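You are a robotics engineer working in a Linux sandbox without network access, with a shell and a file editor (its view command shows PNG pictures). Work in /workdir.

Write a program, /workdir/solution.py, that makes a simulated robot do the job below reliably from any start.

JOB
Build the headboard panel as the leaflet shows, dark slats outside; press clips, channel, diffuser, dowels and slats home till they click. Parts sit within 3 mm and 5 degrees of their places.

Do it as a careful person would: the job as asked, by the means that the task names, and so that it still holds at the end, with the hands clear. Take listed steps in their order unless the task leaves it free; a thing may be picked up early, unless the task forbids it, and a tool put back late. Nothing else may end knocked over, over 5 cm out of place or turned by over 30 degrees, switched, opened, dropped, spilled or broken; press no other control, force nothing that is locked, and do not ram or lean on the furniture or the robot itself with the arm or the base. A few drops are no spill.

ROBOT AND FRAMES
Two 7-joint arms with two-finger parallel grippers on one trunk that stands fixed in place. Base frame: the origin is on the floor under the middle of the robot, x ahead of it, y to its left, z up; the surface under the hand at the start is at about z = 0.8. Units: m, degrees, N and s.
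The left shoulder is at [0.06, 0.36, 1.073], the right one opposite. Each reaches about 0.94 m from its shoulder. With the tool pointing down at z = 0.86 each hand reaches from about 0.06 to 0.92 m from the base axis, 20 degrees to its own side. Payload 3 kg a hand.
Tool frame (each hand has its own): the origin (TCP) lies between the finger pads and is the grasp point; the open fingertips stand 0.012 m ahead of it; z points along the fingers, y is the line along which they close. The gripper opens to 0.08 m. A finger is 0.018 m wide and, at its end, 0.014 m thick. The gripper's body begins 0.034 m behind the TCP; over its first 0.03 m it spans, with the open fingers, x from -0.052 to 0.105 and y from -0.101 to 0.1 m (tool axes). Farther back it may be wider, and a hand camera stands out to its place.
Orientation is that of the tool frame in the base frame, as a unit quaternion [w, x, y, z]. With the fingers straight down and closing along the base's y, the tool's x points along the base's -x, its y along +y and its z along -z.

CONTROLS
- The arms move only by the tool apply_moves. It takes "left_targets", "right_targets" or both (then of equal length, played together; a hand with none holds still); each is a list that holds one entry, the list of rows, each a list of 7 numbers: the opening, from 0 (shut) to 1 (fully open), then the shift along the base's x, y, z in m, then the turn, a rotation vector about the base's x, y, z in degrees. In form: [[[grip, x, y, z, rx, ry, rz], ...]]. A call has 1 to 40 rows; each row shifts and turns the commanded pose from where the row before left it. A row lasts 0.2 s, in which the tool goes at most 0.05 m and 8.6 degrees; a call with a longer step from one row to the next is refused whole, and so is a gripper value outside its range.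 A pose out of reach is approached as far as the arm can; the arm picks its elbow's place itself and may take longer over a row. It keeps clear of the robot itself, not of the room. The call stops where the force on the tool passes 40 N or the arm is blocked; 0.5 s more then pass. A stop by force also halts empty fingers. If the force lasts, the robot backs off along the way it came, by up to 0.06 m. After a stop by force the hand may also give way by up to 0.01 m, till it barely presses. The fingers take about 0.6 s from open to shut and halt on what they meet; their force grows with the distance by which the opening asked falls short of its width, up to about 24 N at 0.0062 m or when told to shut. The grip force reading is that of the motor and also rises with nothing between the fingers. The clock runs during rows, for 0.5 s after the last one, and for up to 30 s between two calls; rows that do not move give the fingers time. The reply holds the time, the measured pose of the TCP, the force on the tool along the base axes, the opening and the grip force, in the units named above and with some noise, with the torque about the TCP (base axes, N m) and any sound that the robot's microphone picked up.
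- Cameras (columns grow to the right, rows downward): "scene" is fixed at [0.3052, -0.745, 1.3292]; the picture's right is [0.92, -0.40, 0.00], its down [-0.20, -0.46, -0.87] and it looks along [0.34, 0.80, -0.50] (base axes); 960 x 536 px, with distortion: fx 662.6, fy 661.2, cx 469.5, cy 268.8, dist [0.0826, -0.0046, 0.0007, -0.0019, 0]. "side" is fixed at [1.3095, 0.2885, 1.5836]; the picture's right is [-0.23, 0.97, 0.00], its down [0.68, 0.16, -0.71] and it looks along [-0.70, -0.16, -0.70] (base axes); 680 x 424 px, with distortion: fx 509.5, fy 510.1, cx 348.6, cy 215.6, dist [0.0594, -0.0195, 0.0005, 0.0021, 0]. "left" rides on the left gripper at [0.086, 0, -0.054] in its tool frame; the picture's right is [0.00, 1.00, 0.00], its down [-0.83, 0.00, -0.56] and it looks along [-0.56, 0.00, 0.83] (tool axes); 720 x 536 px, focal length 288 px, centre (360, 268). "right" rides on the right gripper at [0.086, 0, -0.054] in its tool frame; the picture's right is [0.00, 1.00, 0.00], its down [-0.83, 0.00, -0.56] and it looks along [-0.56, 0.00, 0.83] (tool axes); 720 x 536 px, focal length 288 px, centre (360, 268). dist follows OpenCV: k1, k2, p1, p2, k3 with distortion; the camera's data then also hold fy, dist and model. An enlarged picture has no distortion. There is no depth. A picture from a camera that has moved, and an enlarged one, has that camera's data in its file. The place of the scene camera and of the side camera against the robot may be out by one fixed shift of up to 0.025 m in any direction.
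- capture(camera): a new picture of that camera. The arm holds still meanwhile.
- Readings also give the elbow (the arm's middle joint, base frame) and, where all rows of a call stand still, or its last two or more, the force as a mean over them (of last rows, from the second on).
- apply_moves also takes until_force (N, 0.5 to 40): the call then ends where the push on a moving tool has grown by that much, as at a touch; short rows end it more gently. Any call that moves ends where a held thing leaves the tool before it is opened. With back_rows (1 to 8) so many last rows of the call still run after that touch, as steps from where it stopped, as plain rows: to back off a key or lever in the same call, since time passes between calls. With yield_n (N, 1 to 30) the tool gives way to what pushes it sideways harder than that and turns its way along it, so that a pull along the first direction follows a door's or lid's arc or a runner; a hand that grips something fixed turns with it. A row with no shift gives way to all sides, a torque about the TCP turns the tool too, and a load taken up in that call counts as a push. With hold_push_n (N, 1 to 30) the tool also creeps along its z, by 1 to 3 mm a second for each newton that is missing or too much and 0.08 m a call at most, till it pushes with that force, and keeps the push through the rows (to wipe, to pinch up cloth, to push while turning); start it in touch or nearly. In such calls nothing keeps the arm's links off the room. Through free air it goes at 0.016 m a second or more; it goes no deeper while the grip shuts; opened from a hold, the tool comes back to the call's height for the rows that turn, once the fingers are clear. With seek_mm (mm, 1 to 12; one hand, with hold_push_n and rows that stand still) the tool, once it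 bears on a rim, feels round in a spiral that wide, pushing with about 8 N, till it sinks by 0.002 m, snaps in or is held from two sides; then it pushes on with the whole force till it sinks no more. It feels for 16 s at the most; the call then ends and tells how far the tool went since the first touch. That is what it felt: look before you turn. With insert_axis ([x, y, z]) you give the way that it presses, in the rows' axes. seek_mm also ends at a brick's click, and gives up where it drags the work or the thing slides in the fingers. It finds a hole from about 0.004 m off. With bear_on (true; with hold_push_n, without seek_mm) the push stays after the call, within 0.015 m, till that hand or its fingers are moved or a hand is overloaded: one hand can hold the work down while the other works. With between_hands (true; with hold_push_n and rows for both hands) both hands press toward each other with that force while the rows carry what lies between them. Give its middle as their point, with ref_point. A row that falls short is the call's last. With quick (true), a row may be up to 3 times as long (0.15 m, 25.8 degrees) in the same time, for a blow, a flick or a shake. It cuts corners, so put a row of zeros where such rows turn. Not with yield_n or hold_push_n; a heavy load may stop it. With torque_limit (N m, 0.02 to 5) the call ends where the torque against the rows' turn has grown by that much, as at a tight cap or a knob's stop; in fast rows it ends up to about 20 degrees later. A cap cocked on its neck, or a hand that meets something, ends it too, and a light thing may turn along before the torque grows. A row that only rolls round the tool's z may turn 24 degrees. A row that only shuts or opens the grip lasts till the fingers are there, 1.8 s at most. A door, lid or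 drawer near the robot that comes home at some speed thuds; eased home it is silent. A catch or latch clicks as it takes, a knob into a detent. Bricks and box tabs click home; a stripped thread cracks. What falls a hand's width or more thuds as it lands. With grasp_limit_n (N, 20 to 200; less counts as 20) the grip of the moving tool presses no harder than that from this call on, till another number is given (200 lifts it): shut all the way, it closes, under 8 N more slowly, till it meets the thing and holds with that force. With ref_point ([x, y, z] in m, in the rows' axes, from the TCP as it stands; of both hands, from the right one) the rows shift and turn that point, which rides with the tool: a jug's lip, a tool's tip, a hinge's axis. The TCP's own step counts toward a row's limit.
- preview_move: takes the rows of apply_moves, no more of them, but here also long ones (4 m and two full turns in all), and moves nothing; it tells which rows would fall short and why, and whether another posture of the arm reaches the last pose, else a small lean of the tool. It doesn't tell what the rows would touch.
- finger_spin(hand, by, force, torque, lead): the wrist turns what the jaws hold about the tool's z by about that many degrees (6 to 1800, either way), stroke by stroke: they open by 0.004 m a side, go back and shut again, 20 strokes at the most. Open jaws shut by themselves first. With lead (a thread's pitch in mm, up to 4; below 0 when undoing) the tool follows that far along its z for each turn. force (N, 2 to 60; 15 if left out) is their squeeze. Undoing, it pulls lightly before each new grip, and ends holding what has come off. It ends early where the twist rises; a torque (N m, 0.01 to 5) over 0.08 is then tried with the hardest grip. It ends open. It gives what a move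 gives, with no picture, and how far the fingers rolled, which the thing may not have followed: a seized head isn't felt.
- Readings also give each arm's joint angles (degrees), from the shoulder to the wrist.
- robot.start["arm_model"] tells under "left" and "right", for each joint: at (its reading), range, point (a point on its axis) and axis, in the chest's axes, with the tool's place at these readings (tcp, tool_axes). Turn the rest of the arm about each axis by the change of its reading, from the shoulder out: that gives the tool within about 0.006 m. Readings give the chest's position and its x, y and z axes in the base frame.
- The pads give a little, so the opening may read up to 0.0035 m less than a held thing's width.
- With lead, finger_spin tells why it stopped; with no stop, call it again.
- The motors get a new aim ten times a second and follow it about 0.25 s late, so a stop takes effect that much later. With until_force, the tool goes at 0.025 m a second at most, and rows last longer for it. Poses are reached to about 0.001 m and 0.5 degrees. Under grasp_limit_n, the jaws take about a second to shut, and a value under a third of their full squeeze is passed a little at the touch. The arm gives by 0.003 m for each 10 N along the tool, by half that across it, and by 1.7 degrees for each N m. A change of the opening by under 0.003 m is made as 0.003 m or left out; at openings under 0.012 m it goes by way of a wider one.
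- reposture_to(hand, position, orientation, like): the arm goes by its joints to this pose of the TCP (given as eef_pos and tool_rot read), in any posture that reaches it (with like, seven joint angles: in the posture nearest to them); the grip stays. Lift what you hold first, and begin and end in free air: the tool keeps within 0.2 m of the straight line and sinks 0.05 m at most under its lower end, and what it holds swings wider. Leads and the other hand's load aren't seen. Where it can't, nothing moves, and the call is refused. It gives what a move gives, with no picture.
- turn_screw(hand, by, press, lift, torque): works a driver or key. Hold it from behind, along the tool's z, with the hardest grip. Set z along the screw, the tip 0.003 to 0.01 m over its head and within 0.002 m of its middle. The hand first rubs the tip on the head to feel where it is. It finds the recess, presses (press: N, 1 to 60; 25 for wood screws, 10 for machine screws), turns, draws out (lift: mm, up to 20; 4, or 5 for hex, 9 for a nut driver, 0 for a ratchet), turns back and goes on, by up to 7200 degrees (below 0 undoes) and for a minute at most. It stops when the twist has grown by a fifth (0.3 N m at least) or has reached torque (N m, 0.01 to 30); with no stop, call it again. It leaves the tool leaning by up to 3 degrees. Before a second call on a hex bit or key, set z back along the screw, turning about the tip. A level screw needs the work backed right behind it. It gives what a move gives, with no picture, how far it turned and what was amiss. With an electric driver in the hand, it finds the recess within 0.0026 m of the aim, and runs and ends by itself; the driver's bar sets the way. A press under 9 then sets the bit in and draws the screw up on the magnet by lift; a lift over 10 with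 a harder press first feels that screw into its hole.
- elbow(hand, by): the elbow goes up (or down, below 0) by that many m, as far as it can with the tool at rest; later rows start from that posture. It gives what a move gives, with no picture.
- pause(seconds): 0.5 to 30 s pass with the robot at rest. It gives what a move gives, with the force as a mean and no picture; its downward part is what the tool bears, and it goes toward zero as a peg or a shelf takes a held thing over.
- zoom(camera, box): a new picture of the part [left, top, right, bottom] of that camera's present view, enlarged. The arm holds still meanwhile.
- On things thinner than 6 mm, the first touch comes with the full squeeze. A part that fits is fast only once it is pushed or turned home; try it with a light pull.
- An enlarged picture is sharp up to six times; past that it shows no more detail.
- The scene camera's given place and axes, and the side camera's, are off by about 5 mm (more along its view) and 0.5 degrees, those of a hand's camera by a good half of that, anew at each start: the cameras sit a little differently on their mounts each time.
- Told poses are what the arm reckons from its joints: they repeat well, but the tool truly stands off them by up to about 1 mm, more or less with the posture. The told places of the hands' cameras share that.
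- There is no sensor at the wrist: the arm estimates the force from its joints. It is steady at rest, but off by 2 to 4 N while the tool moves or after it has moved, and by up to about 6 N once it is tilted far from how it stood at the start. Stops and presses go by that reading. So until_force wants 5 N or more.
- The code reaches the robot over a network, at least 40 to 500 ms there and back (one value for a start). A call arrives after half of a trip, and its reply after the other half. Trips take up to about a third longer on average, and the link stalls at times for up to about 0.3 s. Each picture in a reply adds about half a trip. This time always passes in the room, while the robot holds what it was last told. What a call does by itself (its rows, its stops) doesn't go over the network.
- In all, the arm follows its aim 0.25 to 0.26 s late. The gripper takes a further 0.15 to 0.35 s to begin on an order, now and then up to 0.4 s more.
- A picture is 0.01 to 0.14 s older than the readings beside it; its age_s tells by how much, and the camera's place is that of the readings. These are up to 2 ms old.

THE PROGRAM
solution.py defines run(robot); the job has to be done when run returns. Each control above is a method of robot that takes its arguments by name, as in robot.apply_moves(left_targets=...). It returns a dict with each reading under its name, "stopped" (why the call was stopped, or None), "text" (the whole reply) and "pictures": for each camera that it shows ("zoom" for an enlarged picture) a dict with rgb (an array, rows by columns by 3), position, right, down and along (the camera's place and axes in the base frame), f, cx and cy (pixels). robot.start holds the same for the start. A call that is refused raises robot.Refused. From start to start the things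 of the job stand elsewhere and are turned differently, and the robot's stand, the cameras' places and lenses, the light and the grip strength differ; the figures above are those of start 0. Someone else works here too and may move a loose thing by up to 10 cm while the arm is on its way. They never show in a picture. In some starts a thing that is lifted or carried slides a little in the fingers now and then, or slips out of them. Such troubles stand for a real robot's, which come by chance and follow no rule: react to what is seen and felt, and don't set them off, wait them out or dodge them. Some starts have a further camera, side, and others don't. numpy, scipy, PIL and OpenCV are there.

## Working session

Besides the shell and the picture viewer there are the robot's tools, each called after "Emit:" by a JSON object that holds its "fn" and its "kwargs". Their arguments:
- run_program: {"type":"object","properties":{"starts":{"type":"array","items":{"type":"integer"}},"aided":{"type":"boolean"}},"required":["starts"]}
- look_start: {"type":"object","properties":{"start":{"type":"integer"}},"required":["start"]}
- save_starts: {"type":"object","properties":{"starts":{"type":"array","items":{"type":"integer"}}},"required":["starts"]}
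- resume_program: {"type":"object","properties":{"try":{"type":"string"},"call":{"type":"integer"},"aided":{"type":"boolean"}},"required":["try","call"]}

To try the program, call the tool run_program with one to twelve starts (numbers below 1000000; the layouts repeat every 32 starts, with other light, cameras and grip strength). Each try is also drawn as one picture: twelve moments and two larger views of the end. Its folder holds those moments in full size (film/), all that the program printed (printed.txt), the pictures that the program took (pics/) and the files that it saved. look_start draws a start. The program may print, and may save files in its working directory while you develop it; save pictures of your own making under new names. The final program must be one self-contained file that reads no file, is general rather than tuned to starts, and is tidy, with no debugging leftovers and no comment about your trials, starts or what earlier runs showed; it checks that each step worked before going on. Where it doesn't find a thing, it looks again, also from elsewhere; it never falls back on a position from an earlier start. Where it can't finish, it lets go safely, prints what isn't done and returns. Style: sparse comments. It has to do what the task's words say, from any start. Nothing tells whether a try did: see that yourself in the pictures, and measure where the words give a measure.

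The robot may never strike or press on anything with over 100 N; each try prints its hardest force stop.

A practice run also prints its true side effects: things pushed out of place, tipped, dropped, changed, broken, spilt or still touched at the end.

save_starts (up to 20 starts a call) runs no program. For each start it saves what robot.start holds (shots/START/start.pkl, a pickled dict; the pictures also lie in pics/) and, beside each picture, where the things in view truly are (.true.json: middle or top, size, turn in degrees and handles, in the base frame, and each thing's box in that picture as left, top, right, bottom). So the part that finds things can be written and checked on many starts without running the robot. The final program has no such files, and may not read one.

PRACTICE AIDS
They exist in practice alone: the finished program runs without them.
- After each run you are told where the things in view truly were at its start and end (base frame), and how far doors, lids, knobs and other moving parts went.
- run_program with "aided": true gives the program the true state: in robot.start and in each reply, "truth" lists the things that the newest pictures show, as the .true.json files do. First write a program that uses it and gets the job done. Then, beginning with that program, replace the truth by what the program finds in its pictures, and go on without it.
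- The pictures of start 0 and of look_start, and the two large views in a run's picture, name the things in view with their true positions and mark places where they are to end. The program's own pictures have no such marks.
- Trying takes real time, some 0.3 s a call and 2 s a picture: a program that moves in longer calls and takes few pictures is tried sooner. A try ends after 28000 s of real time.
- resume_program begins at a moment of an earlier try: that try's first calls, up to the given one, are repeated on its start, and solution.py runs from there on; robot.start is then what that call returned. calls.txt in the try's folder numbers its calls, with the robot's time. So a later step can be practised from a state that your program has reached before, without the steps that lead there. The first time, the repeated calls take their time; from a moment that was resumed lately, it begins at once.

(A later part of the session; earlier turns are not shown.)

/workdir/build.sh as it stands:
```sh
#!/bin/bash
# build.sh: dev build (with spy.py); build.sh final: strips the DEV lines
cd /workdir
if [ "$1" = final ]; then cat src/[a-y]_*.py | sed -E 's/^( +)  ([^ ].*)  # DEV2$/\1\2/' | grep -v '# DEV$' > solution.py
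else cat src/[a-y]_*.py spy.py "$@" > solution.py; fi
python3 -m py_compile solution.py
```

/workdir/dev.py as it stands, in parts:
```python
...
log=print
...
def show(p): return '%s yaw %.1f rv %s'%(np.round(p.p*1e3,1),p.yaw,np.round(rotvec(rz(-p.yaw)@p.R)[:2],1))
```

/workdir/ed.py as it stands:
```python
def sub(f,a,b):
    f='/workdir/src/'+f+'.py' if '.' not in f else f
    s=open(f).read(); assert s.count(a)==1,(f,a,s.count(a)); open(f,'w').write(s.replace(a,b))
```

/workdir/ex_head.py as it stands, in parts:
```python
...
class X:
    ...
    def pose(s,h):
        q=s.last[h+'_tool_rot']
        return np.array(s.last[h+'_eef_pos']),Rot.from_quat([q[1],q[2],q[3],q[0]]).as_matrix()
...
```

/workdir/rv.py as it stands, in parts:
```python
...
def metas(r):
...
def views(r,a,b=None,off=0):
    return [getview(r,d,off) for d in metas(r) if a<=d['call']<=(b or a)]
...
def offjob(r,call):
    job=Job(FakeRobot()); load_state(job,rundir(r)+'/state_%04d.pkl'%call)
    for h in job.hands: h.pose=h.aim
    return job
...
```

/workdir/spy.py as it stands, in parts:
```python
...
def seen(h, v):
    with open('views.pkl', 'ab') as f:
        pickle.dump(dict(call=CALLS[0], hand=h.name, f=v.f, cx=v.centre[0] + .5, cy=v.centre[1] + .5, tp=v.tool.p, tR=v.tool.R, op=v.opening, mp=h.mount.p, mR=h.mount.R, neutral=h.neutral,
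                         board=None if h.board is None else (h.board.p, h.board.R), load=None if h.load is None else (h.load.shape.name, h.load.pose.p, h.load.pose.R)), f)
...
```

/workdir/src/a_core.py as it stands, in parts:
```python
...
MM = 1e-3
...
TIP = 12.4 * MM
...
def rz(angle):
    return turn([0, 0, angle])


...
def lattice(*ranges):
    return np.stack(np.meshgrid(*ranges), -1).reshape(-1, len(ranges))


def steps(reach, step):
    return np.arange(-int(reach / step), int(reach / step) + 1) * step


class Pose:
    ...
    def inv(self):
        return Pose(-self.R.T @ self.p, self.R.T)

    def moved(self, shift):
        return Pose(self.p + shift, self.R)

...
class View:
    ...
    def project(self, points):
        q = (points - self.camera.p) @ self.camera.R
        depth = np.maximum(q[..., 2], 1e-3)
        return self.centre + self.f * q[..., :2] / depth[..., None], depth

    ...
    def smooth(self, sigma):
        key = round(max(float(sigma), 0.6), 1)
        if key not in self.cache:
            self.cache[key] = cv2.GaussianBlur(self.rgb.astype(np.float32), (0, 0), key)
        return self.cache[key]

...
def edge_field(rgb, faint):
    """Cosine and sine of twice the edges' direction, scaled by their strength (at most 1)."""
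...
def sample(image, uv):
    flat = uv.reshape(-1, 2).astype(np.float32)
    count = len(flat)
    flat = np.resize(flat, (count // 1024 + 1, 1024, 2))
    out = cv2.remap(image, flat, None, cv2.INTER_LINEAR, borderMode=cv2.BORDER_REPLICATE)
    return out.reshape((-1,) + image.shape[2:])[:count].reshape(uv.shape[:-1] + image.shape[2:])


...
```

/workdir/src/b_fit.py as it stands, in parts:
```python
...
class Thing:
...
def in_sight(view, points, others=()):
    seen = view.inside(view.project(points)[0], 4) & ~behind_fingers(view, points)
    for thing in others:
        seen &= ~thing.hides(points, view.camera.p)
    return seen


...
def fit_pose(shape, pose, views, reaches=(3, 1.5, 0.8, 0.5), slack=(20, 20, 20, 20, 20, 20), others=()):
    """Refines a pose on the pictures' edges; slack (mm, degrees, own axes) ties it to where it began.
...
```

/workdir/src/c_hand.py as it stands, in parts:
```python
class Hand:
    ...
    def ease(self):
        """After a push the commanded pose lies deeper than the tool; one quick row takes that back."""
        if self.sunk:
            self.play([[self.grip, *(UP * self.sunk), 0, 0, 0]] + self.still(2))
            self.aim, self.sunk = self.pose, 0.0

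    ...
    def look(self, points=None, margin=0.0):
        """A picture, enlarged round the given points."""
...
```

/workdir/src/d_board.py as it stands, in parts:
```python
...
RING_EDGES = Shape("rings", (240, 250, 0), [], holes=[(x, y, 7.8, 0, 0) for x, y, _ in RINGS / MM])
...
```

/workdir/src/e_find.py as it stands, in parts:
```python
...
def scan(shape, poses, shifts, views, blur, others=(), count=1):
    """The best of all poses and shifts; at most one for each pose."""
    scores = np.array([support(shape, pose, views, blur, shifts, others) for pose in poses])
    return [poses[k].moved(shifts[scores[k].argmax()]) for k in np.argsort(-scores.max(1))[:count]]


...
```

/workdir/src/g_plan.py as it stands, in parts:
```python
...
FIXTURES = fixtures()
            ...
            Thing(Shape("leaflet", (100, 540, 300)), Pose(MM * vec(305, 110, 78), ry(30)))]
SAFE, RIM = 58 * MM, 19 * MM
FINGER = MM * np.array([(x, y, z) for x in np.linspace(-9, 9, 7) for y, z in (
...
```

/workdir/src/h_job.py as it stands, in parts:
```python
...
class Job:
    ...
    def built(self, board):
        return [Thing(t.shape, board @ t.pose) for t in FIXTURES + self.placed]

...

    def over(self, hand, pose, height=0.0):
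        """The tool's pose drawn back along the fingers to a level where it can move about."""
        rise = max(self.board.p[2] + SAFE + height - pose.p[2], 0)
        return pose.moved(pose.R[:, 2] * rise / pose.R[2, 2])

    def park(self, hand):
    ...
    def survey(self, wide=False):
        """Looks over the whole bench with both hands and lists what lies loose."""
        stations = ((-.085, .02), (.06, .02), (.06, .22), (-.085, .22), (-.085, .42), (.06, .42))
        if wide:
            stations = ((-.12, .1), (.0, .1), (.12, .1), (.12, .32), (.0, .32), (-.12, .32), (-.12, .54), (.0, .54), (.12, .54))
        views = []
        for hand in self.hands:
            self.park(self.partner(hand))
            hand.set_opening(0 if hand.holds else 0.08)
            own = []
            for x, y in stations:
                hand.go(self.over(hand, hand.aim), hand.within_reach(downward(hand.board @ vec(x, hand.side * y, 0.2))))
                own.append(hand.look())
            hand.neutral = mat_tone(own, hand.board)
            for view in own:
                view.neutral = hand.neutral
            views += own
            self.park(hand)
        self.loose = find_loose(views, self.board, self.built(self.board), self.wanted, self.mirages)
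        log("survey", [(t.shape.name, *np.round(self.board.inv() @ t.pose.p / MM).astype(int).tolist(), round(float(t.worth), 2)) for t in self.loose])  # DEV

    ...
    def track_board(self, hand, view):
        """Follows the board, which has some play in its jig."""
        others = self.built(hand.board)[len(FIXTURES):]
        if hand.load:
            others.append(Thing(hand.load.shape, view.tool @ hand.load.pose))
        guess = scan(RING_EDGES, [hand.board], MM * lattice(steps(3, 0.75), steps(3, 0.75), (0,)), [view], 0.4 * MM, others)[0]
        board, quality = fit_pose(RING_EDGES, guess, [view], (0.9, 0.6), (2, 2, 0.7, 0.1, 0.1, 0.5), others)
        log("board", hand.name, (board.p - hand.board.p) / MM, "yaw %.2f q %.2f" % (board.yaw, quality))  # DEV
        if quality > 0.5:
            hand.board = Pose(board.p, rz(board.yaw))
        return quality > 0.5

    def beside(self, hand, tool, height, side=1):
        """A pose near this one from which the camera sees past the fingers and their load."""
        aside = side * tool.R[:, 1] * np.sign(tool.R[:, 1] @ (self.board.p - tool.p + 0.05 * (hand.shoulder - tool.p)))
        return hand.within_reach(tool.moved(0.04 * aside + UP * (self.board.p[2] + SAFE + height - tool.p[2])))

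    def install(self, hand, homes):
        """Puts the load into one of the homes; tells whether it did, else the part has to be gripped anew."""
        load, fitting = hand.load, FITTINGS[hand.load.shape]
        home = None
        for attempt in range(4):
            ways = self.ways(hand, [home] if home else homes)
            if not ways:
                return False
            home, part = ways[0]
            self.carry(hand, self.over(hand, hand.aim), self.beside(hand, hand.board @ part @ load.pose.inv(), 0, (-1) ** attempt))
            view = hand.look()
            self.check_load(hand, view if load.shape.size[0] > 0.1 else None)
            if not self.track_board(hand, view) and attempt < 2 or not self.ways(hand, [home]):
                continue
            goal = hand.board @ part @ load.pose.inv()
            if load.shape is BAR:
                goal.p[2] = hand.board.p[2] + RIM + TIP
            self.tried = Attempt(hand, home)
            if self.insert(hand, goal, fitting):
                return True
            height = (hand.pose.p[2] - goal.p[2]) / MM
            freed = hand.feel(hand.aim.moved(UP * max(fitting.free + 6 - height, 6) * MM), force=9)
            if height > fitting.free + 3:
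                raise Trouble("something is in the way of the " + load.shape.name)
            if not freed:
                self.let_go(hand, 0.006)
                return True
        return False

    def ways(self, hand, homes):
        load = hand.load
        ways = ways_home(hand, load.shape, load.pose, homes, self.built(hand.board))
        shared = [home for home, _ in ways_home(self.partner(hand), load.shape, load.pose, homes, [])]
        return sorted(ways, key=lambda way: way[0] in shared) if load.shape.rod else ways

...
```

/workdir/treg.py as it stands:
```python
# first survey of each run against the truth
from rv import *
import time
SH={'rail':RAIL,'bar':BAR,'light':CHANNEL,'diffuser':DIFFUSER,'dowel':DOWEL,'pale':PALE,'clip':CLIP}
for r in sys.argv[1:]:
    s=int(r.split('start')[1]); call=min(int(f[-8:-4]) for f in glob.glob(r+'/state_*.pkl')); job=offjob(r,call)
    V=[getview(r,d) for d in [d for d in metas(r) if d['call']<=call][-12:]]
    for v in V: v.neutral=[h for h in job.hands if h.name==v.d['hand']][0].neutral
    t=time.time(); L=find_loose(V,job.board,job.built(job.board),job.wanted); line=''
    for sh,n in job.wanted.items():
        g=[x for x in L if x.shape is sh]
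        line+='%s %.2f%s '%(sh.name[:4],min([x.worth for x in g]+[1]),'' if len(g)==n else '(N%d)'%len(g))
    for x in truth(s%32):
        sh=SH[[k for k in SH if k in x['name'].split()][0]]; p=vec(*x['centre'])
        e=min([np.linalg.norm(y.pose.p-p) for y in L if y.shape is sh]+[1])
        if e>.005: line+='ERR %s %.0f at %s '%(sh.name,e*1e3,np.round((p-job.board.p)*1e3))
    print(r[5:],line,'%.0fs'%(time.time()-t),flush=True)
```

```bash
cd /workdir && python3 - <<'E'
from ed import sub
sub('h_job','''    def over(self, hand, pose, height=0.0):
        """The tool's pose drawn back along the fingers to a level where it can move about."""
        rise = max(self.board.p[2] + SAFE + height - pose.p[2], 0)
        return pose.moved(pose.R[:, 2] * rise / pose.R[2, 2])
''','''    def level(self, hand, pose):
        """The tool's height at which the fingers and their load pass over all that is on the bench."""
        hanging = -(hand.load.pose @ hand.load.shape.corners @ pose.R[2]).min() if hand.load else 0.0
        return self.board.p[2] + CLEARANCE + max(hanging, TIP + 3 * MM)

    def over(self, hand, pose):
        """The tool's pose drawn back along the fingers to a level where it can move about."""
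        return pose.moved(pose.R[:, 2] * max(self.level(hand, pose) - pose.p[2], 0) / pose.R[2, 2])
''')
sub('g_plan','SAFE, RIM = 58 * MM, 19 * MM','CLEARANCE, RIM = 42.5 * MM, 19 * MM')
sub('h_job','UP * (self.board.p[2] + SAFE + height - tool.p[2])','UP * (self.level(hand, tool) + height - tool.p[2])')
sub('h_job','''        """Follows the board, which has some play in its jig."""
        others = self.built(hand.board)[len(FIXTURES):]
        if hand.load:
            others.append(Thing(hand.load.shape, view.tool @ hand.load.pose))
        guess = scan(RING_EDGES, [hand.board], MM * lattice(steps(3, 0.75), steps(3, 0.75), (0,)), [view], 0.4 * MM, others)[0]
        board, quality = fit_pose(RING_EDGES, guess, [view], (0.9, 0.6), (2, 2, 0.7, 0.1, 0.1, 0.5), others)
        log("board", hand.name, (board.p - hand.board.p) / MM, "yaw %.2f q %.2f" % (board.yaw, quality))  # DEV
        if quality > 0.5:
            hand.board = Pose(board.p, rz(board.yaw))
        return quality > 0.5
''','''        """Follows the board, which has play in its jig and may slide with the mat; tells whether it was seen."""
        load = [Thing(hand.load.shape, view.tool @ hand.load.pose)] if hand.load else []
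        guess = hand.board
        for far in (False, True):
            if far:
                turns = [Pose(guess.p, rz(angle) @ guess.R) for angle in steps(9, 1.5)]
                guess = scan(RING_EDGES, turns, MM * lattice(steps(90, 2), steps(90, 2), (0,)), [view], 1.3 * MM, load)[0]
            others = self.built(guess)[len(FIXTURES):] + load
            board = scan(RING_EDGES, [guess], MM * lattice(steps(3, 0.75), steps(3, 0.75), (0,)), [view], 0.4 * MM, others)[0]
            board, quality = fit_pose(RING_EDGES, board, [view], (0.9, 0.6), (2, 2, 0.7, 0.1, 0.1, 0.5 + far), others)
            log("board", hand.name, "FAR" * far, (board.p - hand.board.p) / MM, "yaw %.2f q %.2f" % (board.yaw, quality))  # DEV
            if quality > 0.44 + 0.06 * far:
                board, partner = Pose(board.p, rz(board.yaw)), self.partner(hand)
                if far:
                    partner.board = self.board = board @ hand.board.inv() @ partner.board
                hand.board = board
                return True
        return False
''')
sub('h_job','''            if not self.track_board(hand, view) and attempt < 2 or not self.ways(hand, [home]):
                continue
''','''            before = hand.board
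            if not self.track_board(hand, view) or np.linalg.norm(hand.board.p - before.p) > 5 * MM or not self.ways(hand, [home]):
                continue
''')
sub('h_job','''            height = (hand.pose.p[2] - goal.p[2]) / MM
''','''            height = (hand.pose.p[2] - goal.p[2]) / MM
            hand.ease()
''')
sub('h_job','''                own.append(hand.look())
''','''                own.append(hand.look())
                if len(own) == 1 and self.placed:
                    self.track_board(hand, own[0])
''')
E
./build.sh; cat dev.py; cat > tboard.py <<'E'
from rv import *
import time,sys
r=sys.argv[1]; st=int(sys.argv[2])
for c in map(int,sys.argv[3:]):
    v=views(r,c)[0]; d=[m for m in metas(r) if m['call']==c][0]
    job=offjob(r,st); h=[h for h in job.hands if h.name==d['hand']][0]; h.board=v.board; h.load=v.load
    t=time.time(); ok=job.track_board(h,v); print(c,ok,show(h.board),'%.1fs'%(time.time()-t))
E
python3 tboard.py 023_start99 966 955 941 978 997 1000 1003; tail -20 log.txt
```

```text
import pickle,glob,json,sys
import numpy as np
src=''.join(open(f).read() for f in sorted(glob.glob('/workdir/src/[a-y]_*.py')))
src+=open('/workdir/spy.py').read()
exec(compile(src,'/workdir/solution.py','exec'),globals())
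log=print
from montage import montage
np.set_printoptions(precision=2,suppress=True,linewidth=170)
class H0:
    def __init__(s,w,m,n=0): s.width=w; s.mount=m; s.neutral=n
def unpack(d,mount=None):
    v=View(d,Pose(d['tp'],d['tR']),H0(d['op'],mount or (Pose(d['mp'],d['mR']) if 'mp' in d else Pose(LENS,LENS_AXES)))); v.d=d; return v
def truth(s):
    T={}
    for f in glob.glob(f'/workdir/shots/{s}/pics/*.true.json'):
        for t in json.load(open(f))['things']: T[(t['name'],tuple(t['centre']))]=t
    return list(T.values())
def overlay(v,items,r=1):
    im=v.rgb.copy()
    for sh,p in items:
        P,T=visible_edges(sh,p,v)
        for u in v.project(P)[0]: cv2.circle(im,(int(round(u[0]*4)),int(round(u[1]*4))),r*4+2,(255,0,255),-1,cv2.LINE_AA,2)
    return im
def told_view(png,mount,w=.08):
    from PIL import Image
    j=json.load(open(png[:-3]+'json')); j['rgb']=np.array(Image.open(png).convert('RGB'))
    R=Rotation.from_matrix(np.array([j['right'],j['down'],j['along']]).T@LENS_AXES.T).as_matrix()
    return View(j,Pose(j['position']-R@LENS,R),H0(w,mount))
def show(p): return '%s yaw %.1f rv %s'%(np.round(p.p*1e3,1),p.yaw,np.round(rotvec(rz(-p.yaw)@p.R)[:2],1))
board left  [-0.42 -0.52 -0.88] yaw -0.03 q 0.57
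955 True [691.1  99.  826.2] yaw -0.0 rv [0. 0.] 0.1s
board right  [ 0.62 -0.14 -0.44] yaw 0.10 q 0.58
941 True [691.3  99.5 826.5] yaw 0.1 rv [0. 0.] 0.1s
board left  [-1.86  1.39  0.01] yaw -0.07 q 0.16
board left FAR [16.25 51.21  0.31] yaw 0.48 q 0.67
978 True [707.7 150.8 827.4] yaw 0.5 rv [0. 0.] 0.6s
board left  [ 1.9  -2.88 -0.17] yaw -0.05 q 0.13
board left FAR [16.09 51.08  0.36] yaw 0.44 q 0.65
997 True [707.6 150.6 827.5] yaw 0.4 rv [0. 0.] 0.6s
board left  [-0.82  2.03 -0.14] yaw -0.02 q 0.25
board left FAR [16.12 50.86  0.37] yaw 0.43 q 0.65
1000 True [707.6 150.4 827.5] yaw 0.4 rv [0. 0.] 0.4s
board left  [1.24 3.03 0.08] yaw -0.21 q 0.21
board left FAR [16.21 50.3   0.23] yaw 0.38 q 0.66
1003 True [707.7 149.9 827.3] yaw 0.4 rv [0. 0.] 0.6stail: cannot open 'log.txt' for reading: No such file or directory
```

```bash
cd /workdir && python3 - <<'E'
from ed import sub
sub('h_job','def track_board(self, hand, view):','def track_board(self, hand, view, close=True):')
sub('h_job','''                hand.board = board
                return True
''','''                if far or close:
                    hand.board = board
                return True
''')
sub('h_job','self.track_board(hand, own[0])','self.track_board(hand, own[0], close=False)')
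E
./build.sh && cp solution.py sol_024.py && grep -n "SAFE" src/*.py; grep -h -B3 "left the tool\|slipped out" runs/02[012]*/log.txt | grep -E "picked|TROUBLE|offer|held" | cut -c1-110
```

```text
 386 picked right dowel width 8.3 of 10.0 off [0.3 0.1 0.7]
 393 held right dowel [-12.6   0.   10.8] -> [-19.4   0.   14.8] turn [ 0.  -6.6 -0. ] worth 0.75
 395 TROUBLE the dowel has slipped out
 477 picked right dowel width 8.3 of 10.0 off [ 0.2 -0.  -1. ]
 482 TROUBLE the dowel has slipped out
 664 picked right dowel width 8.3 of 10.0 off [ 0.5  0.3 -0.1]
 667 TROUBLE the right arm was stopped: stopped in row 5 (right hand): the held thing left the tool; the comma
 751 picked right dowel width 8.3 of 10.0 off [ 0.1 -0.5 -0.1]
 754 TROUBLE the right arm was stopped: stopped in row 5 (right hand): the held thing left the tool; the comma
 579 picked left dowel width 8.5 of 10.0 off [ 0.1  0.1 -0. ]
 585 held left dowel [-11.9  -0.    8.9] -> [-19.4  -0.2  14.1] turn [-0.  -5.7  0.1] worth 0.77
 587 TROUBLE the dowel has slipped out
 739 picked left dowel width 8.5 of 10.0 off [-0.8 -0.6  0.5]
 745 held left dowel [-11.4   0.    9.4] -> [-17.9  -0.2  13. ] turn [ 0.  -4.7 -0. ] worth 0.75
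 747 TROUBLE the dowel has slipped out
 831 picked left dowel width 8.5 of 10.0 off [ 0.1 -0.1  0.7]
 837 held left dowel [-11.9   0.    9.6] -> [-16.1  -0.1  12.9] turn [-0.  -3.7  0. ] worth 0.74
 839 TROUBLE the dowel has slipped out
 935 picked left dowel width 8.9 of 10.0 off [-0.5  0.2  0.5]
 938 TROUBLE the left arm was stopped: stopped in row 11 (left hand): the held thing left the tool; the comman
 107 picked right rail width 21.6 of 22.0 off [ 0.2 -0.1 -0.1]
 110 TROUBLE the right arm was stopped: stopped in row 9 (right hand): the held thing left the tool; the comma
  83 picked right rail width 21.4 of 22.0 off [ 0.4 -0.2  0.1]
  85 TROUBLE the right arm was stopped: stopped in row 4 (right hand): the held thing left the tool; the comma
 966 picked left dark slat width 29.4 of 30.0 off [-0.2  0.4  0.1]
 968 TROUBLE the left arm was stopped: stopped in row 4 (left hand): the held thing left the tool; the command
1035 picked left dark slat width 29.4 of 30.0 off [-0.4 -0.3 -1. ]
1038 TROUBLE the left arm was stopped: stopped in row 7 (left hand): the held thing left the tool; the command
 158 picked right clip width 22.1 of 22.6 off [-0.3  0.1 -0.3]
 160 TROUBLE the right arm was stopped: stopped in row 5 (right hand): the held thing left the tool; the comma
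 276 picked right channel width 17.1 of 18.0 off [-0.   0.3  0.4]
 279 TROUBLE the right arm was stopped: stopped in row 7 (right hand): the held thing left the tool; the comma
 805 picked right dowel width 8.5 of 10.0 off [-0.1 -0.4  1.3]
 811 held right dowel [-12.1   0.   10.2] -> [-11.6   0.    9.8] turn [ 0.   0.4 -0.1] worth 0.76
 815 offer [ 0.2 -0.6 -0.6] q 0.96
 825 TROUBLE the dowel has slipped out
```

Emit:
{"fn": "run_program", "kwargs": {"starts": [161,163,160,162,166,168,169,170,173,174,175,167]}}

```text
start 161: the simulator could not run this start; take another

start 163: the simulator could not run this start; take another

start 160: the program ran to its end; ended at 1884 s after 932 calls; force stops 0; side effects: none; picture: runs/024_start160/film.png
truly, at the start (base frame, m): oak edge rail middle [0.69, -0.295, 0.82], turned 0.0 degrees; oak edge rail middle [0.69, -0.35, 0.82], turned 0.0 degrees; yellow diode bar middle [0.69, -0.189, 0.813], turned -96.0 degrees; steel channel clip middle [0.525, -0.082, 0.808], turned -97.0 degrees; steel channel clip middle [0.568, -0.179, 0.817], turned -54.0 degrees; aluminium light channel middle [0.725, -0.135, 0.816], turned -90.0 degrees; opal diffuser middle [0.725, -0.239, 0.815], turned -90.0 degrees; slat dowel middle [0.557, 0.525, 0.805], turned 105.0 degrees; slat dowel middle [0.785, 0.536, 0.805], turned 42.0 degrees; slat dowel middle [0.643, 0.421, 0.814], turned 80.0 degrees; slat dowel middle [0.668, 0.509, 0.805], turned 162.0 degrees; slat dowel middle [0.532, 0.24, 0.811], turned 143.0 degrees; slat dowel middle [0.548, 0.301, 0.814], turned 14.0 degrees; slat dowel middle [0.601, 0.325, 0.814], turned -22.0 degrees; slat dowel middle [0.526, 0.016, 0.805], turned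 16.0 degrees; pale oak slat middle [0.766, 0.444, 0.818], turned 106.0 degrees
truly, at the end (base frame, m): oak edge rail middle [0.584, 0.05, 0.838], turned 90.0 degrees; oak edge rail middle [0.799, 0.05, 0.838], turned 90.0 degrees; yellow diode bar middle [0.691, 0.05, 0.837], turned -90.0 degrees; steel channel clip middle [0.746, 0.05, 0.835], turned -90.0 degrees; steel channel clip middle [0.636, 0.05, 0.835], turned -90.0 degrees; aluminium light channel middle [0.691, 0.05, 0.839], turned -90.0 degrees; opal diffuser middle [0.691, 0.05, 0.85], turned -90.0 degrees; slat dowel middle [0.631, -0.054, 0.83], turned -1.0 degrees; slat dowel middle [0.631, -0.002, 0.831], turned 0.0 degrees; slat dowel middle [0.751, -0.054, 0.83], turned -16.0 degrees; slat dowel middle [0.631, 0.102, 0.831], turned 0.0 degrees; slat dowel middle [0.751, 0.102, 0.83], turned 16.0 degrees; slat dowel middle [0.631, 0.154, 0.831], turned -15.0 degrees; slat dowel middle [0.751, -0.002, 0.83], turned 18.0 degrees; slat dowel middle [0.751, 0.154, 0.83], turned 18.0 degrees; pale oak slat middle [0.691, 0.102, 0.836], turned 90.0 degrees
The panel is assembled.

start 162: the program ran to its end; ended at 1907 s after 917 calls; force stops 0; side effects: none; picture: runs/024_start162/film.png
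truly, at the start (base frame, m): oak edge rail middle [0.54, -0.345, 0.82], turned 0.0 degrees; oak edge rail middle [0.488, -0.398, 0.82], turned 8.0 degrees; yellow diode bar middle [0.575, -0.237, 0.813], turned -90.0 degrees; steel channel clip middle [0.382, -0.331, 0.814], turned 133.0 degrees; steel channel clip middle [0.425, -0.26, 0.817], turned -90.0 degrees; aluminium light channel middle [0.575, -0.185, 0.816], turned -90.0 degrees; opal diffuser middle [0.575, -0.289, 0.815], turned -90.0 degrees; slat dowel middle [0.479, 0.292, 0.814], turned 46.0 degrees; slat dowel middle [0.517, 0.336, 0.814], turned -91.0 degrees; slat dowel middle [0.459, 0.345, 0.814], turned -95.0 degrees; slat dowel middle [0.393, 0.327, 0.814], turned -85.0 degrees; slat dowel middle [0.378, 0.364, 0.805], turned -168.0 degrees; slat dowel middle [0.425, 0.229, 0.824], turned -90.0 degrees; slat dowel middle [0.455, 0.165, 0.814], turned -17.0 degrees; slat dowel middle [0.368, 0.116, 0.805], turned 1.0 degrees; pale oak slat middle [0.667, 0.396, 0.818], turned 81.0 degrees
truly, at the end (base frame, m): oak edge rail middle [0.65, 0.001, 0.838], turned 90.0 degrees; oak edge rail middle [0.433, 0.001, 0.838], turned 90.0 degrees; yellow diode bar middle [0.542, 0.001, 0.837], turned -90.0 degrees; steel channel clip middle [0.486, 0.001, 0.835], turned 90.0 degrees; steel channel clip middle [0.596, 0.001, 0.835], turned -90.0 degrees; aluminium light channel middle [0.541, 0.001, 0.839], turned -90.0 degrees; opal diffuser middle [0.541, 0.001, 0.85], turned -90.0 degrees; slat dowel middle [0.481, 0.053, 0.83], turned -15.0 degrees; slat dowel middle [0.481, -0.103, 0.83], turned 15.0 degrees; slat dowel middle [0.481, 0.105, 0.831], turned -15.0 degrees; slat dowel middle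 [0.481, -0.051, 0.83], turned 17.0 degrees; slat dowel middle [0.601, -0.051, 0.83], turned 18.0 degrees; slat dowel middle [0.601, 0.105, 0.83], turned -77.0 degrees; slat dowel middle [0.601, 0.052, 0.83], turned -41.0 degrees; slat dowel middle [0.601, -0.103, 0.83], turned 135.0 degrees; pale oak slat middle [0.541, 0.053, 0.836], turned 90.0 degrees
The panel is assembled.

start 166: the program ran to its end; ended at 2091 s after 920 calls; force stops 0; side effects: none; picture: runs/024_start166/film.png
truly, at the start (base frame, m): oak edge rail middle [0.69, -0.345, 0.82], turned 0.0 degrees; oak edge rail middle [0.69, -0.4, 0.82], turned 0.0 degrees; yellow diode bar middle [0.725, -0.237, 0.813], turned -90.0 degrees; steel channel clip middle [0.528, -0.174, 0.811], turned 101.0 degrees; steel channel clip middle [0.598, -0.28, 0.817], turned 138.0 degrees; aluminium light channel middle [0.725, -0.185, 0.816], turned -90.0 degrees; opal diffuser middle [0.725, -0.289, 0.815], turned -90.0 degrees; slat dowel middle [0.793, 0.403, 0.814], turned 2.0 degrees; slat dowel middle [0.539, 0.443, 0.805], turned 117.0 degrees; slat dowel middle [0.571, 0.427, 0.814], turned -154.0 degrees; slat dowel middle [0.605, 0.351, 0.814], turned -113.0 degrees; slat dowel middle [0.548, 0.122, 0.814], turned 156.0 degrees; slat dowel middle [0.544, 0.076, 0.814], turned -124.0 degrees; slat dowel middle [0.611, 0.219, 0.814], turned 61.0 degrees; slat dowel middle [0.525, 0.333, 0.805], turned 5.0 degrees; pale oak slat middle [0.685, 0.528, 0.809], turned 149.0 degrees
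truly, at the end (base frame, m): oak edge rail middle [0.583, 0.0, 0.838], turned 90.0 degrees; oak edge rail middle [0.798, 0.0, 0.838], turned 90.0 degrees; yellow diode bar middle [0.69, 0.0, 0.837], turned -90.0 degrees; steel channel clip middle [0.636, 0.0, 0.835], turned 90.0 degrees; steel channel clip middle [0.746, 0.0, 0.835], turned 90.0 degrees; aluminium light channel middle [0.691, 0.0, 0.839], turned -90.0 degrees; opal diffuser middle [0.691, 0.0, 0.85], turned -90.0 degrees; slat dowel middle [0.751, -0.104, 0.83], turned -12.0 degrees; slat dowel middle [0.631, 0.104, 0.83], turned -15.0 degrees; slat dowel middle [0.751, -0.052, 0.83], turned 15.0 degrees; slat dowel middle [0.631, -0.052, 0.83], turned -14.0 degrees; slat dowel middle [0.751, 0.104, 0.83], turned -15.0 degrees; slat dowel middle [0.751, 0.052, 0.83], turned 12.0 degrees; slat dowel middle [0.631, -0.104, 0.83], turned 13.0 degrees; slat dowel middle [0.631, 0.052, 0.83], turned -14.0 degrees; pale oak slat middle [0.691, 0.052, 0.836], turned 90.0 degrees
The panel is assembled.

start 168: the simulator could not run this start; take another

start 169: the simulator could not run this start; take another

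start 170: the program ran to its end; ended at 1831 s after 925 calls; force stops 0; side effects: none; picture: runs/024_start170/film.png
truly, at the start (base frame, m): oak edge rail middle [0.54, -0.245, 0.82], turned 0.0 degrees; oak edge rail middle [0.54, -0.3, 0.82], turned 0.0 degrees; yellow diode bar middle [0.575, -0.137, 0.813], turned -90.0 degrees; steel channel clip middle [0.425, -0.104, 0.817], turned 114.0 degrees; steel channel clip middle [0.408, -0.153, 0.817], turned 65.0 degrees; aluminium light channel middle [0.575, -0.085, 0.816], turned -90.0 degrees; opal diffuser middle [0.602, -0.188, 0.815], turned 99.0 degrees; slat dowel middle [0.528, 0.601, 0.805], turned 43.0 degrees; slat dowel middle [0.492, 0.562, 0.805], turned 48.0 degrees; slat dowel middle [0.562, 0.552, 0.805], turned -110.0 degrees; slat dowel middle [0.371, 0.433, 0.805], turned -39.0 degrees; slat dowel middle [0.456, 0.317, 0.814], turned -56.0 degrees; slat dowel middle [0.394, 0.126, 0.814], turned -73.0 degrees; slat dowel middle [0.4, 0.332, 0.814], turned -39.0 degrees; slat dowel middle [0.379, -0.051, 0.809], turned 136.0 degrees; pale oak slat middle [0.646, 0.549, 0.817], turned 7.0 degrees
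truly, at the end (base frame, m): oak edge rail middle [0.434, 0.102, 0.838], turned 90.0 degrees; oak edge rail middle [0.649, 0.102, 0.838], turned 90.0 degrees; yellow diode bar middle [0.541, 0.101, 0.837], turned -90.0 degrees; steel channel clip middle [0.596, 0.101, 0.835], turned 90.0 degrees; steel channel clip middle [0.486, 0.101, 0.835], turned 90.0 degrees; aluminium light channel middle [0.541, 0.101, 0.839], turned -90.0 degrees; opal diffuser middle [0.541, 0.101, 0.85], turned 90.0 degrees; slat dowel middle [0.481, 0.153, 0.83], turned 1.0 degrees; slat dowel middle [0.481, 0.049, 0.83], turned -73.0 degrees; slat dowel middle [0.481, -0.003, 0.83], turned -102.0 degrees; slat dowel middle [0.481, 0.205, 0.83], turned 136.0 degrees; slat dowel middle [0.601, 0.049, 0.83], turned -18.0 degrees; slat dowel middle [0.601, -0.003, 0.83], turned 17.0 degrees; slat dowel middle [0.601, 0.205, 0.83], turned 66.0 degrees; slat dowel middle [0.601, 0.153, 0.83], turned -78.0 degrees; pale oak slat middle [0.541, 0.153, 0.836], turned 90.0 degrees
The panel is assembled.

start 173: the simulator could not run this start; take another

start 174: the simulator could not run this start; take another

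start 175: the simulator could not run this start; take another

start 167: the program ran to its end; ended at 1697 s after 855 calls; force stops 0; side effects: none; picture: runs/024_start167/film.png
truly, at the start (base frame, m): oak edge rail middle [0.527, -0.387, 0.82], turned -3.0 degrees; oak edge rail middle [0.49, -0.45, 0.82], turned 0.0 degrees; yellow diode bar middle [0.525, -0.287, 0.813], turned -90.0 degrees; steel channel clip middle [0.402, -0.253, 0.817], turned -64.0 degrees; steel channel clip middle [0.353, -0.315, 0.817], turned 62.0 degrees; aluminium light channel middle [0.622, -0.229, 0.816], turned 87.0 degrees; opal diffuser middle [0.525, -0.339, 0.815], turned -90.0 degrees; slat dowel middle [0.44, 0.426, 0.805], turned 157.0 degrees; slat dowel middle [0.521, 0.372, 0.814], turned -73.0 degrees; slat dowel middle [0.609, 0.373, 0.814], turned 52.0 degrees; slat dowel middle [0.349, 0.434, 0.805], turned 170.0 degrees; slat dowel middle [0.335, -0.071, 0.812], turned -156.0 degrees; slat dowel middle [0.419, 0.101, 0.814], turned -10.0 degrees; slat dowel middle [0.404, 0.18, 0.814], turned 43.0 degrees; slat dowel middle [0.409, 0.234, 0.814], turned 17.0 degrees; pale oak slat middle [0.525, 0.335, 0.818], turned -90.0 degrees
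truly, at the end (base frame, m): oak edge rail middle [0.383, -0.051, 0.838], turned 90.0 degrees; oak edge rail middle [0.598, -0.049, 0.838], turned 90.0 degrees; yellow diode bar middle [0.49, -0.05, 0.837], turned -90.0 degrees; steel channel clip middle [0.546, -0.05, 0.835], turned -90.0 degrees; steel channel clip middle [0.436, -0.05, 0.835], turned 90.0 degrees; aluminium light channel middle [0.491, -0.05, 0.839], turned 90.0 degrees; opal diffuser middle [0.491, -0.05, 0.85], turned -90.0 degrees; slat dowel middle [0.431, -0.102, 0.831], turned 1.0 degrees; slat dowel middle [0.551, -0.102, 0.83], turned -14.0 degrees; slat dowel middle [0.431, -0.154, 0.83], turned -15.0 degrees; slat dowel middle [0.431, 0.002, 0.83], turned 2.0 degrees; slat dowel middle [0.551, -0.154, 0.83], turned -17.0 degrees; slat dowel middle [0.431, 0.054, 0.831], turned -15.0 degrees; slat dowel middle [0.551, 0.002, 0.831], turned 14.0 degrees; slat dowel middle [0.551, 0.054, 0.83], turned -15.0 degrees; pale oak slat middle [0.491, 0.002, 0.836], turned -90.0 degrees
The panel is assembled.
```

```bash
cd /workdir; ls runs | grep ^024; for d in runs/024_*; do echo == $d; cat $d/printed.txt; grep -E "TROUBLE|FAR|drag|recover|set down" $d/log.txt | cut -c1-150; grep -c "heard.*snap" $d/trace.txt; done
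```

```text
024_start160
024_start161
024_start162
024_start163
024_start166
024_start167
024_start168
024_start169
024_start170
024_start173
024_start174
024_start175
== runs/024_start160
The panel is assembled.
 111 set down right rail [ 0.2 -0.2 10.7] yaw 90.1 rv [0. 0.] tilt -0
 191 set down right clip [-44.  -89.8  10.5] yaw -179.9 rv [0. 0.] tilt 33
 614 set down left dowel [-57.6 390.6 -13.1] yaw 89.9 rv [180.  -0.] tilt 0
 681 set down left dowel [-57.6 390.6 -13.1] yaw 89.9 rv [180.  -0.] tilt 0
 750 set down left dowel [-13.5 -59.5   4.9] yaw 89.9 rv [180.  -0.] tilt 0
 931 board left FAR [ 15. -29.   0.] yaw 1.52 q 0.00
16
== runs/024_start161
0
== runs/024_start162
The panel is assembled.
 164 set down right clip [-117.9 -328.8   -9.8] yaw -179.9 rv [0. 0.] tilt 21
 574 set down left dowel [-58.7 360.9 -13.1] yaw 90.0 rv [180.  -0.] tilt 0
 646 set down left dowel [  1.4 105.9   4.9] yaw -180.0 rv [180.   0.] tilt 0
 665 TROUBLE the dowel has slipped out
 915 board left FAR [ 17. -31.   0.] yaw 1.50 q 0.00
16
== runs/024_start163
0
== runs/024_start166
The panel is assembled.
 174 set down right clip [-120.1 -193.6  -10.8] yaw -180.0 rv [0. 0.] tilt 22
 566 set down left dowel [-58.5 390.8 -13.1] yaw 90.0 rv [180.   0.] tilt 0
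 571    drag [ 0.6  1.  -0.8] stopped in row 13 (left hand): the force on the tool changed by as much as was asked; the commanded pose now lies on the
 638 TROUBLE the grip on the dowel is not right
 741 set down left dowel [-13.6  90.7   4.9] yaw 90.0 rv [180.   0.] tilt 0
 746    drag [-0.7  0.6  2.2] stopped in row 6 (left hand): the force on the tool changed by as much as was asked; the commanded pose now lies on the 
 919 board left FAR [ 3. 33.  0.] yaw -8.92 q 0.00
16
== runs/024_start167
The panel is assembled.
 681 set down left dowel [-14.1  90.4   4.8] yaw 90.1 rv [180.  -0.] tilt 0
 854 board left FAR [ 17. -31.   0.] yaw 1.29 q 0.00
16
== runs/024_start168
0
== runs/024_start169
0
== runs/024_start170
The panel is assembled.
 286 TROUBLE something is in the way of the fingers at the dowel
 750 set down left dowel [  1.4 106.    5. ] yaw 179.9 rv [-180.    0.] tilt -0
 924 board left FAR [ 19. -29.   0.] yaw 0.08 q 0.00
16
== runs/024_start173
0
== runs/024_start174
0
== runs/024_start175
0
```

```bash
cd /workdir && for s in 161 163 168 169 173 174 175; do echo == $s; ls runs/024_start$s | head -5 | tr '\n' ' '; ls runs/024_start$s | wc -l; cat runs/024_start$s/printed.txt 2>/dev/null | tail -3; tail -3 runs/024_start$s/log.txt 2>/dev/null| cut -c1-170; tail -2 runs/024_start$s/trace.txt 2>/dev/null| cut -c1-200; ls -l --time-style=full-iso runs/024_start$s/trace.txt; done; ls -l --time-style=full-iso runs/024_start160/trace.txt runs/024_start167/trace.txt; df -h /workdir /tmp; free -g; nproc
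```

```text
== 161
log.txt pics printed.txt solution.py trace.txt 6
  23 calib right [689.4 -50.2 826.7] yaw -0.0 rv [0. 0.] 0.07
  45 calib left [690.3 -49.2 826.6] yaw 0.1 rv [0. 0.] 0.08
72 t116 cpu2 prepare/survey/go/play l [ 749.   370.9 1026.7] F [ 0.2  0.1 -1. ] w80.2 [-7.0, 27.0, 7.0, 87.0, -4.0, 66.0, 1.0]  
74 t119 cpu2 survey/park/go/play l [ 449.6  431.2 1060.2] F [ 1.6  0.7 -1.1] w80.2 [-15.0, -26.0, 4.0, 147.0, 2.0, 59.0, -12.0]  
-rw-r--r-- 1 agent agent 5814 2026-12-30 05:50:34.395348320 +0000 runs/024_start161/trace.txt
== 163
log.txt pics printed.txt solution.py trace.txt 6
  23 calib right [689.7 100.4 827. ] yaw -0.1 rv [0. 0.] 0.05
  45 calib left [690.4 100.3 827.2] yaw 0.0 rv [0. 0.] 0.06
72 t135 cpu2 prepare/survey/go/play l [ 749.2  519.8 1027.2] F [-1.   0.2 -1.3] w80.0 [-21.0, 31.0, 10.0, 81.0, -6.0, 68.0, -10.0]  
74 t138 cpu2 survey/park/go/play l [ 448.7  579.5 1060.4] F [-0.5  0.3 -0.9] w80.0 [-31.0, -17.0, 2.0, 138.0, 1.0, 58.0, -30.0]  
-rw-r--r-- 1 agent agent 5821 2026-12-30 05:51:52.915352074 +0000 runs/024_start163/trace.txt
== 168
log.txt pics printed.txt solution.py trace.txt 6
  23 calib right [640.4 -49.8 827.7] yaw 0.1 rv [0. 0.] 0.05
  45 calib left [640.1 -50.  827.4] yaw 0.0 rv [0. 0.] 0.06
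72 t122 cpu2 prepare/survey/go/play l [ 699.8  369.5 1027.4] F [0.4 0.5 0.6] w80.0 [-3.0, 18.0, 3.0, 101.0, -1.0, 61.0, -0.0]  
74 t125 cpu2 survey/park/go/play l [ 449.6  429.6 1059.9] F [ 0.5 -0.6  0.6] w80.0 [-8.0, -26.0, -2.0, 147.0, -1.0, 59.0, -9.0]  
-rw-r--r-- 1 agent agent 5832 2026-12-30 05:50:35.723348384 +0000 runs/024_start168/trace.txt
== 169
log.txt pics printed.txt solution.py trace.txt 6
  23 calib right [690.4 -50.7 827.2] yaw -0.0 rv [0. 0.] 0.06
  45 calib left [689.8 -50.4 827.6] yaw -0.1 rv [0. 0.] 0.07
72 t132 cpu2 prepare/survey/go/play l [ 748.8  369.8 1028.2] F [0.7 0.1 1.7] w79.5 [-12.0, 28.0, 14.0, 87.0, -7.0, 66.0, 3.0]  
74 t135 cpu2 survey/park/go/play l [ 448.3  429.9 1060.1] F [ 0.1  0.9 -0.7] w79.5 [-18.0, -26.0, 8.0, 147.0, 4.0, 59.0, -14.0]  
-rw-r--r-- 1 agent agent 5830 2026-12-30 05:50:46.336378182 +0000 runs/024_start169/trace.txt
== 173
log.txt pics printed.txt solution.py trace.txt 6
  23 calib right [640.5  49.7 827.5] yaw -0.1 rv [0. 0.] 0.06
  45 calib left [639.7  49.6 827. ] yaw -0.1 rv [0. 0.] 0.06
72 t110 cpu2 prepare/survey/go/play l [ 699.9  469.  1027.1] F [-0.4 -1.  -0.7] w79.8 [-12.0, 20.0, 3.0, 99.0, -1.0, 62.0, -9.0]  
74 t114 cpu2 survey/park/go/play l [ 449.6  528.8 1060.3] F [ 0.8 -1.3 -1.8] w79.8 [-22.0, -21.0, -2.0, 142.0, -1.0, 58.0, -23.0]  
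-rw-r--r-- 1 agent agent 5837 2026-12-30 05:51:04.935349780 +0000 runs/024_start173/trace.txt
== 174
log.txt pics printed.txt solution.py trace.txt 6
  23 calib right [639.8 -50.  827. ] yaw -0.0 rv [0. 0.] 0.06
  45 calib left [639.9 -50.1 827.1] yaw -0.2 rv [0. 0.] 0.09
60 t93 cpu2 survey/park/go/play r [ 448.6 -528.9 1060.7] F [ 1.   1.2 -0.8] w79.5 [-20.0, -21.0, -3.0, 142.0, -1.0, 58.0, -22.0]  
61 t106 cpu14 prepare/survey/set_opening/play l [ 449.7  429.2 1059.8] F [-0.3 -0.9  2.2] w80.0 [-8.0, -26.0, -2.0, 147.0, -1.0, 59.0, -9.0]  
-rw-r--r-- 1 agent agent 4906 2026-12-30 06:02:32.463382649 +0000 runs/024_start174/trace.txt
== 175
log.txt pics printed.txt solution.py trace.txt 6
  23 calib right [639.8  50.  827. ] yaw 0.1 rv [0. 0.] 0.06
  45 calib left [640.3  49.7 827.2] yaw -0.0 rv [0. 0.] 0.07
61 t91 cpu2 prepare/survey/set_opening/play l [ 449.4  529.6 1060.4] F [-1.1  0.7  0.3] w79.6 [-16.0, -21.0, -7.0, 142.0, -3.0, 59.0, -21.0]  
62 t94 cpu2 prepare/survey/go/play l [ 554.9   69.7 1027.4] F [-0.5  1.5  0. ] w79.6 [7.0, 8.0, 24.0, 116.0, -4.0, 57.0, 33.0]  
-rw-r--r-- 1 agent agent 5043 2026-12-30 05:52:06.703352733 +0000 runs/024_start175/trace.txt
-rw-r--r-- 1 agent agent 114424 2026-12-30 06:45:57.539507188 +0000 runs/024_start160/trace.txt
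-rw-r--r-- 1 agent agent 104718 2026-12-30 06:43:40.835500652 +0000 runs/024_start167/trace.txt
Filesystem      Size  Used Avail Use% Mounted on
/dev/vda        252G  5.8G   76G   8% /
/dev/vda        252G  5.8G   76G   8% /
               total        used        free      shared  buff/cache   available
Mem:               3           0           3           0           0           3
Swap:              0           0           0
2
```

```bash
cd /workdir && sed -n '/advance rail 2/,/advance clip/p' runs/024_start160/log.txt | cut -c1-200 | head -50
```

```text
  74 --- advance rail 2 cpu 81
  78 inspect right rail [   0.5 -344.9   -7.4] yaw 0.1 rv [0. 0.] moved 0.4 worth 0.93 last 0.91
  78 plan right rail direct score 12.0 margin 5.0 opening 32.0 [   0.5 -344.9    1. ] yaw 0.1 rv [0. 0.]
  81 picked right rail width 21.5 of 22.0 off [-0.3 -0.   0.3]
  85 held right rail [-0.3  0.   8.7] -> [-0.5  0.   8.9] turn [ 0.   0.1 -0.1] worth 0.87
  85 board right  [ 0.1 -0.  -0.1] yaw -0.06 q 0.61
  93    hover [-0.4 -0.1 18.8] F [ 0.2 -2.2  0.3] w 21.5 snaps 0 
  94    touch [ 0.5  0.2 -0.2] F [-0.2 -3.1  0.6] w 21.5 snaps 0 
  95    push 8 [ 0.4  0.2 -0.3] F [ 0.1 -3.2  7.3] w 21.5 snaps 0 
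 101 board right  [ 0.1 -0.1  0.2] yaw -0.03 q 0.58
 101 placed rail gaps [-0.1  0.3  0.   0.6  0.3 -0.4] worth 0.86 felt True
 101 --- advance rail 1 cpu 83
 106 inspect right rail [   0.7 -400.    -7.3] yaw 0.1 rv [0. 0.] moved 0.8 worth 0.94 last 0.93
 106 plan right rail move score 7.0 margin 5.0 opening 32.0 [   0.7 -400.     1.1] yaw 0.1 rv [0. 0.]
 109 picked right rail width 21.5 of 22.0 off [-0.1  0.2 -1.3]
 111 set down right rail [ 0.2 -0.2 10.7] yaw 90.1 rv [0. 0.] tilt -0
 117 --- advance rail 1 cpu 84
 122 inspect left rail [-0.5  0.  11. ] yaw 90.1 rv [ 0. -0.] moved 0.8 worth 0.94 last 0.91
 122 plan left rail direct score 15.3 margin 5.0 opening 32.0 [-0.5  0.  19.4] yaw -89.9 rv [ -0. -15.]
 126 picked left rail width 21.5 of 22.0 off [-0.2  0.3  0.2]
 130 held left rail [1.9 0.  8.4] -> [1.9 0.  8.6] turn [ 0.  -0.1 -0.1] worth 0.85
 130 board left  [-0.6 -0.6 -0.2] yaw -0.13 q 0.68
 138    hover [ 0.4 -0.  19.1] F [-0.1  1.  -0.1] w 21.5 snaps 0 
 139    touch [0.4 0.4 0.1] F [-1.4  0.8  2.1] w 21.5 snaps 0 
 140    push 8 [0.3 0.5 0.1] F [-0.6 -0.9  8. ] w 21.5 snaps 0 
 147 board right  [-0.   0.5 -0.2] yaw -0.15 q 0.58
 147 placed rail gaps [-0.4 -0.4 -0.2 -0.9 -0.4 -0.3] worth 0.88 felt True
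 147 --- advance clip 2 cpu 85
```

```bash
cd /workdir && uptime && python3 - <<'E'
from ed import sub
sub('a_core','''            self.cache[key] = np.array([cv2.GaussianBlur(cv2.dilate(m, kernel), (0, 0), key[1] / 2) for m in layers])''',
'''            self.cache[key] = np.array([cv2.GaussianBlur(cv2.dilate(np.uint8(m * 255 + 0.5), kernel), (0, 0), key[1] / 2) for m in layers])''')
sub('a_core','"""Edge strength in eight directions, spread over the radius in pixels."""','"""Edge strength (up to 255) in eight directions, spread over the radius in pixels."""')
sub('b_fit','return (sums / (counts + 2)).mean(0)','return (sums / (counts + 2)).mean(0) / 255')
sub('a_core','''    def smooth(self, sigma):
        key = round(max(float(sigma), 0.6), 1)
        if key not in self.cache:
            self.cache[key] = cv2.GaussianBlur(self.rgb.astype(np.float32), (0, 0), key)
        return self.cache[key]
''','''    def smooth(self, sigma):
        return cv2.GaussianBlur(self.rgb.astype(np.float32), (0, 0), sigma)

    def colours(self, uv, sigma=0.7):
        """The blurred picture's colours at these pixels."""
        key = round(max(float(sigma), 0.6), 1)
        if key not in self.cache:
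            self.cache[key] = np.uint16(self.smooth(key) * 256)
        return sample(self.cache[key], uv) / np.float32(256)
''')
sub('a_core','rgb = sample(self.smooth(0.7), uv)','rgb = self.colours(uv)')
sub('b_fit','''    image = view.smooth(2 ** (round(2 * np.log2(sigma)) / 2))
    colour = sum(sample(image, line + tangent[:, None] * k * 1.5 * sigma) for k in (-1, 0, 1)) / 3 + 4''',
'''    blur = 2 ** (round(2 * np.log2(sigma)) / 2)
    colour = sum(view.colours(line + tangent[:, None] * k * 1.5 * sigma, blur) for k in (-1, 0, 1)) / 3 + 4''')
sub('d_board','rgb = sample(view.smooth(0.7), uv) *','rgb = view.colours(uv) *')
sub('d_board','sample(view.smooth(0.7), uv)[..., 0]','view.colours(uv)[..., 0]')
sub('e_find','sample(v.smooth(0.7), v.project(points[in_sight(v, points)])[0])','v.colours(v.project(points[in_sight(v, points)])[0])')
sub('e_find','edge_field(sample(v.smooth(1), uv), 0.15)','edge_field(v.colours(uv, 1), 0.15)')
sub('a_core','MM = 1e-3\n','cv2.setNumThreads(1)\n\nMM = 1e-3\n')
E
grep -n "smooth(" src/*.py; python3 tmem.py | head -4; python3 treg.py runs/024_start16[026] runs/024_start170 runs/022_start10[12]
```

```text
 07:19:16 up 13:35,  0 users,  load average: 0.26, 0.09, 0.18
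src/a_core.py:123:    def smooth(self, sigma):
src/a_core.py:130:            self.cache[key] = np.uint16(self.smooth(key) * 256)
src/a_core.py:146:            a, b = edge_field(self.smooth(sigma), 0.1 / sigma ** 0.5)
src/e_find.py:81:        a, b = edge_field(view.smooth(1), 0.15)
import (98, 98)
views 12 (117, 117)
20 (261, 302) 29.171509119
{1.0: 2, 0.7: 2, ('strokes', 1): 2, ('strokes', 2): 2}
024_start160 rack 0.96 rail 0.88 clip 0.75 chan 0.82 diod 0.83 diff 0.79 dowe 0.74 pale 0.91 dark 0.89 ERR diffuser 6 at [  35. -289.  -12.]  31s
024_start162 rack 0.94 rail 0.89 clip 0.72 chan 0.77 diod 0.84 diff 0.87 dowe 0.67 pale 0.86 dark 0.90 ERR dowel 71 at [-115.  229.   -3.]  51s
024_start166 rack 0.97 rail 0.89 clip 0.74 chan 0.85 diod 0.85 diff 0.85 dowe 0.75 pale 0.88 dark 0.90  30s
024_start170 rack 0.96 rail 0.89 clip 0.81 chan 0.82 diod 0.85 diff 0.86 dowe 0.76 pale 0.88 dark 0.88  22s
022_start101 rack 0.96 rail 0.87 clip 0.72 chan 0.78 diod 0.82 diff 0.85 dowe 0.73 pale 0.94 dark 0.87  30s
022_start102 rack 0.96 rail 0.87 clip 0.71 chan 0.82 diod 0.81 diff 0.86 dowe 0.74 pale 0.87 dark 0.88  61s
```

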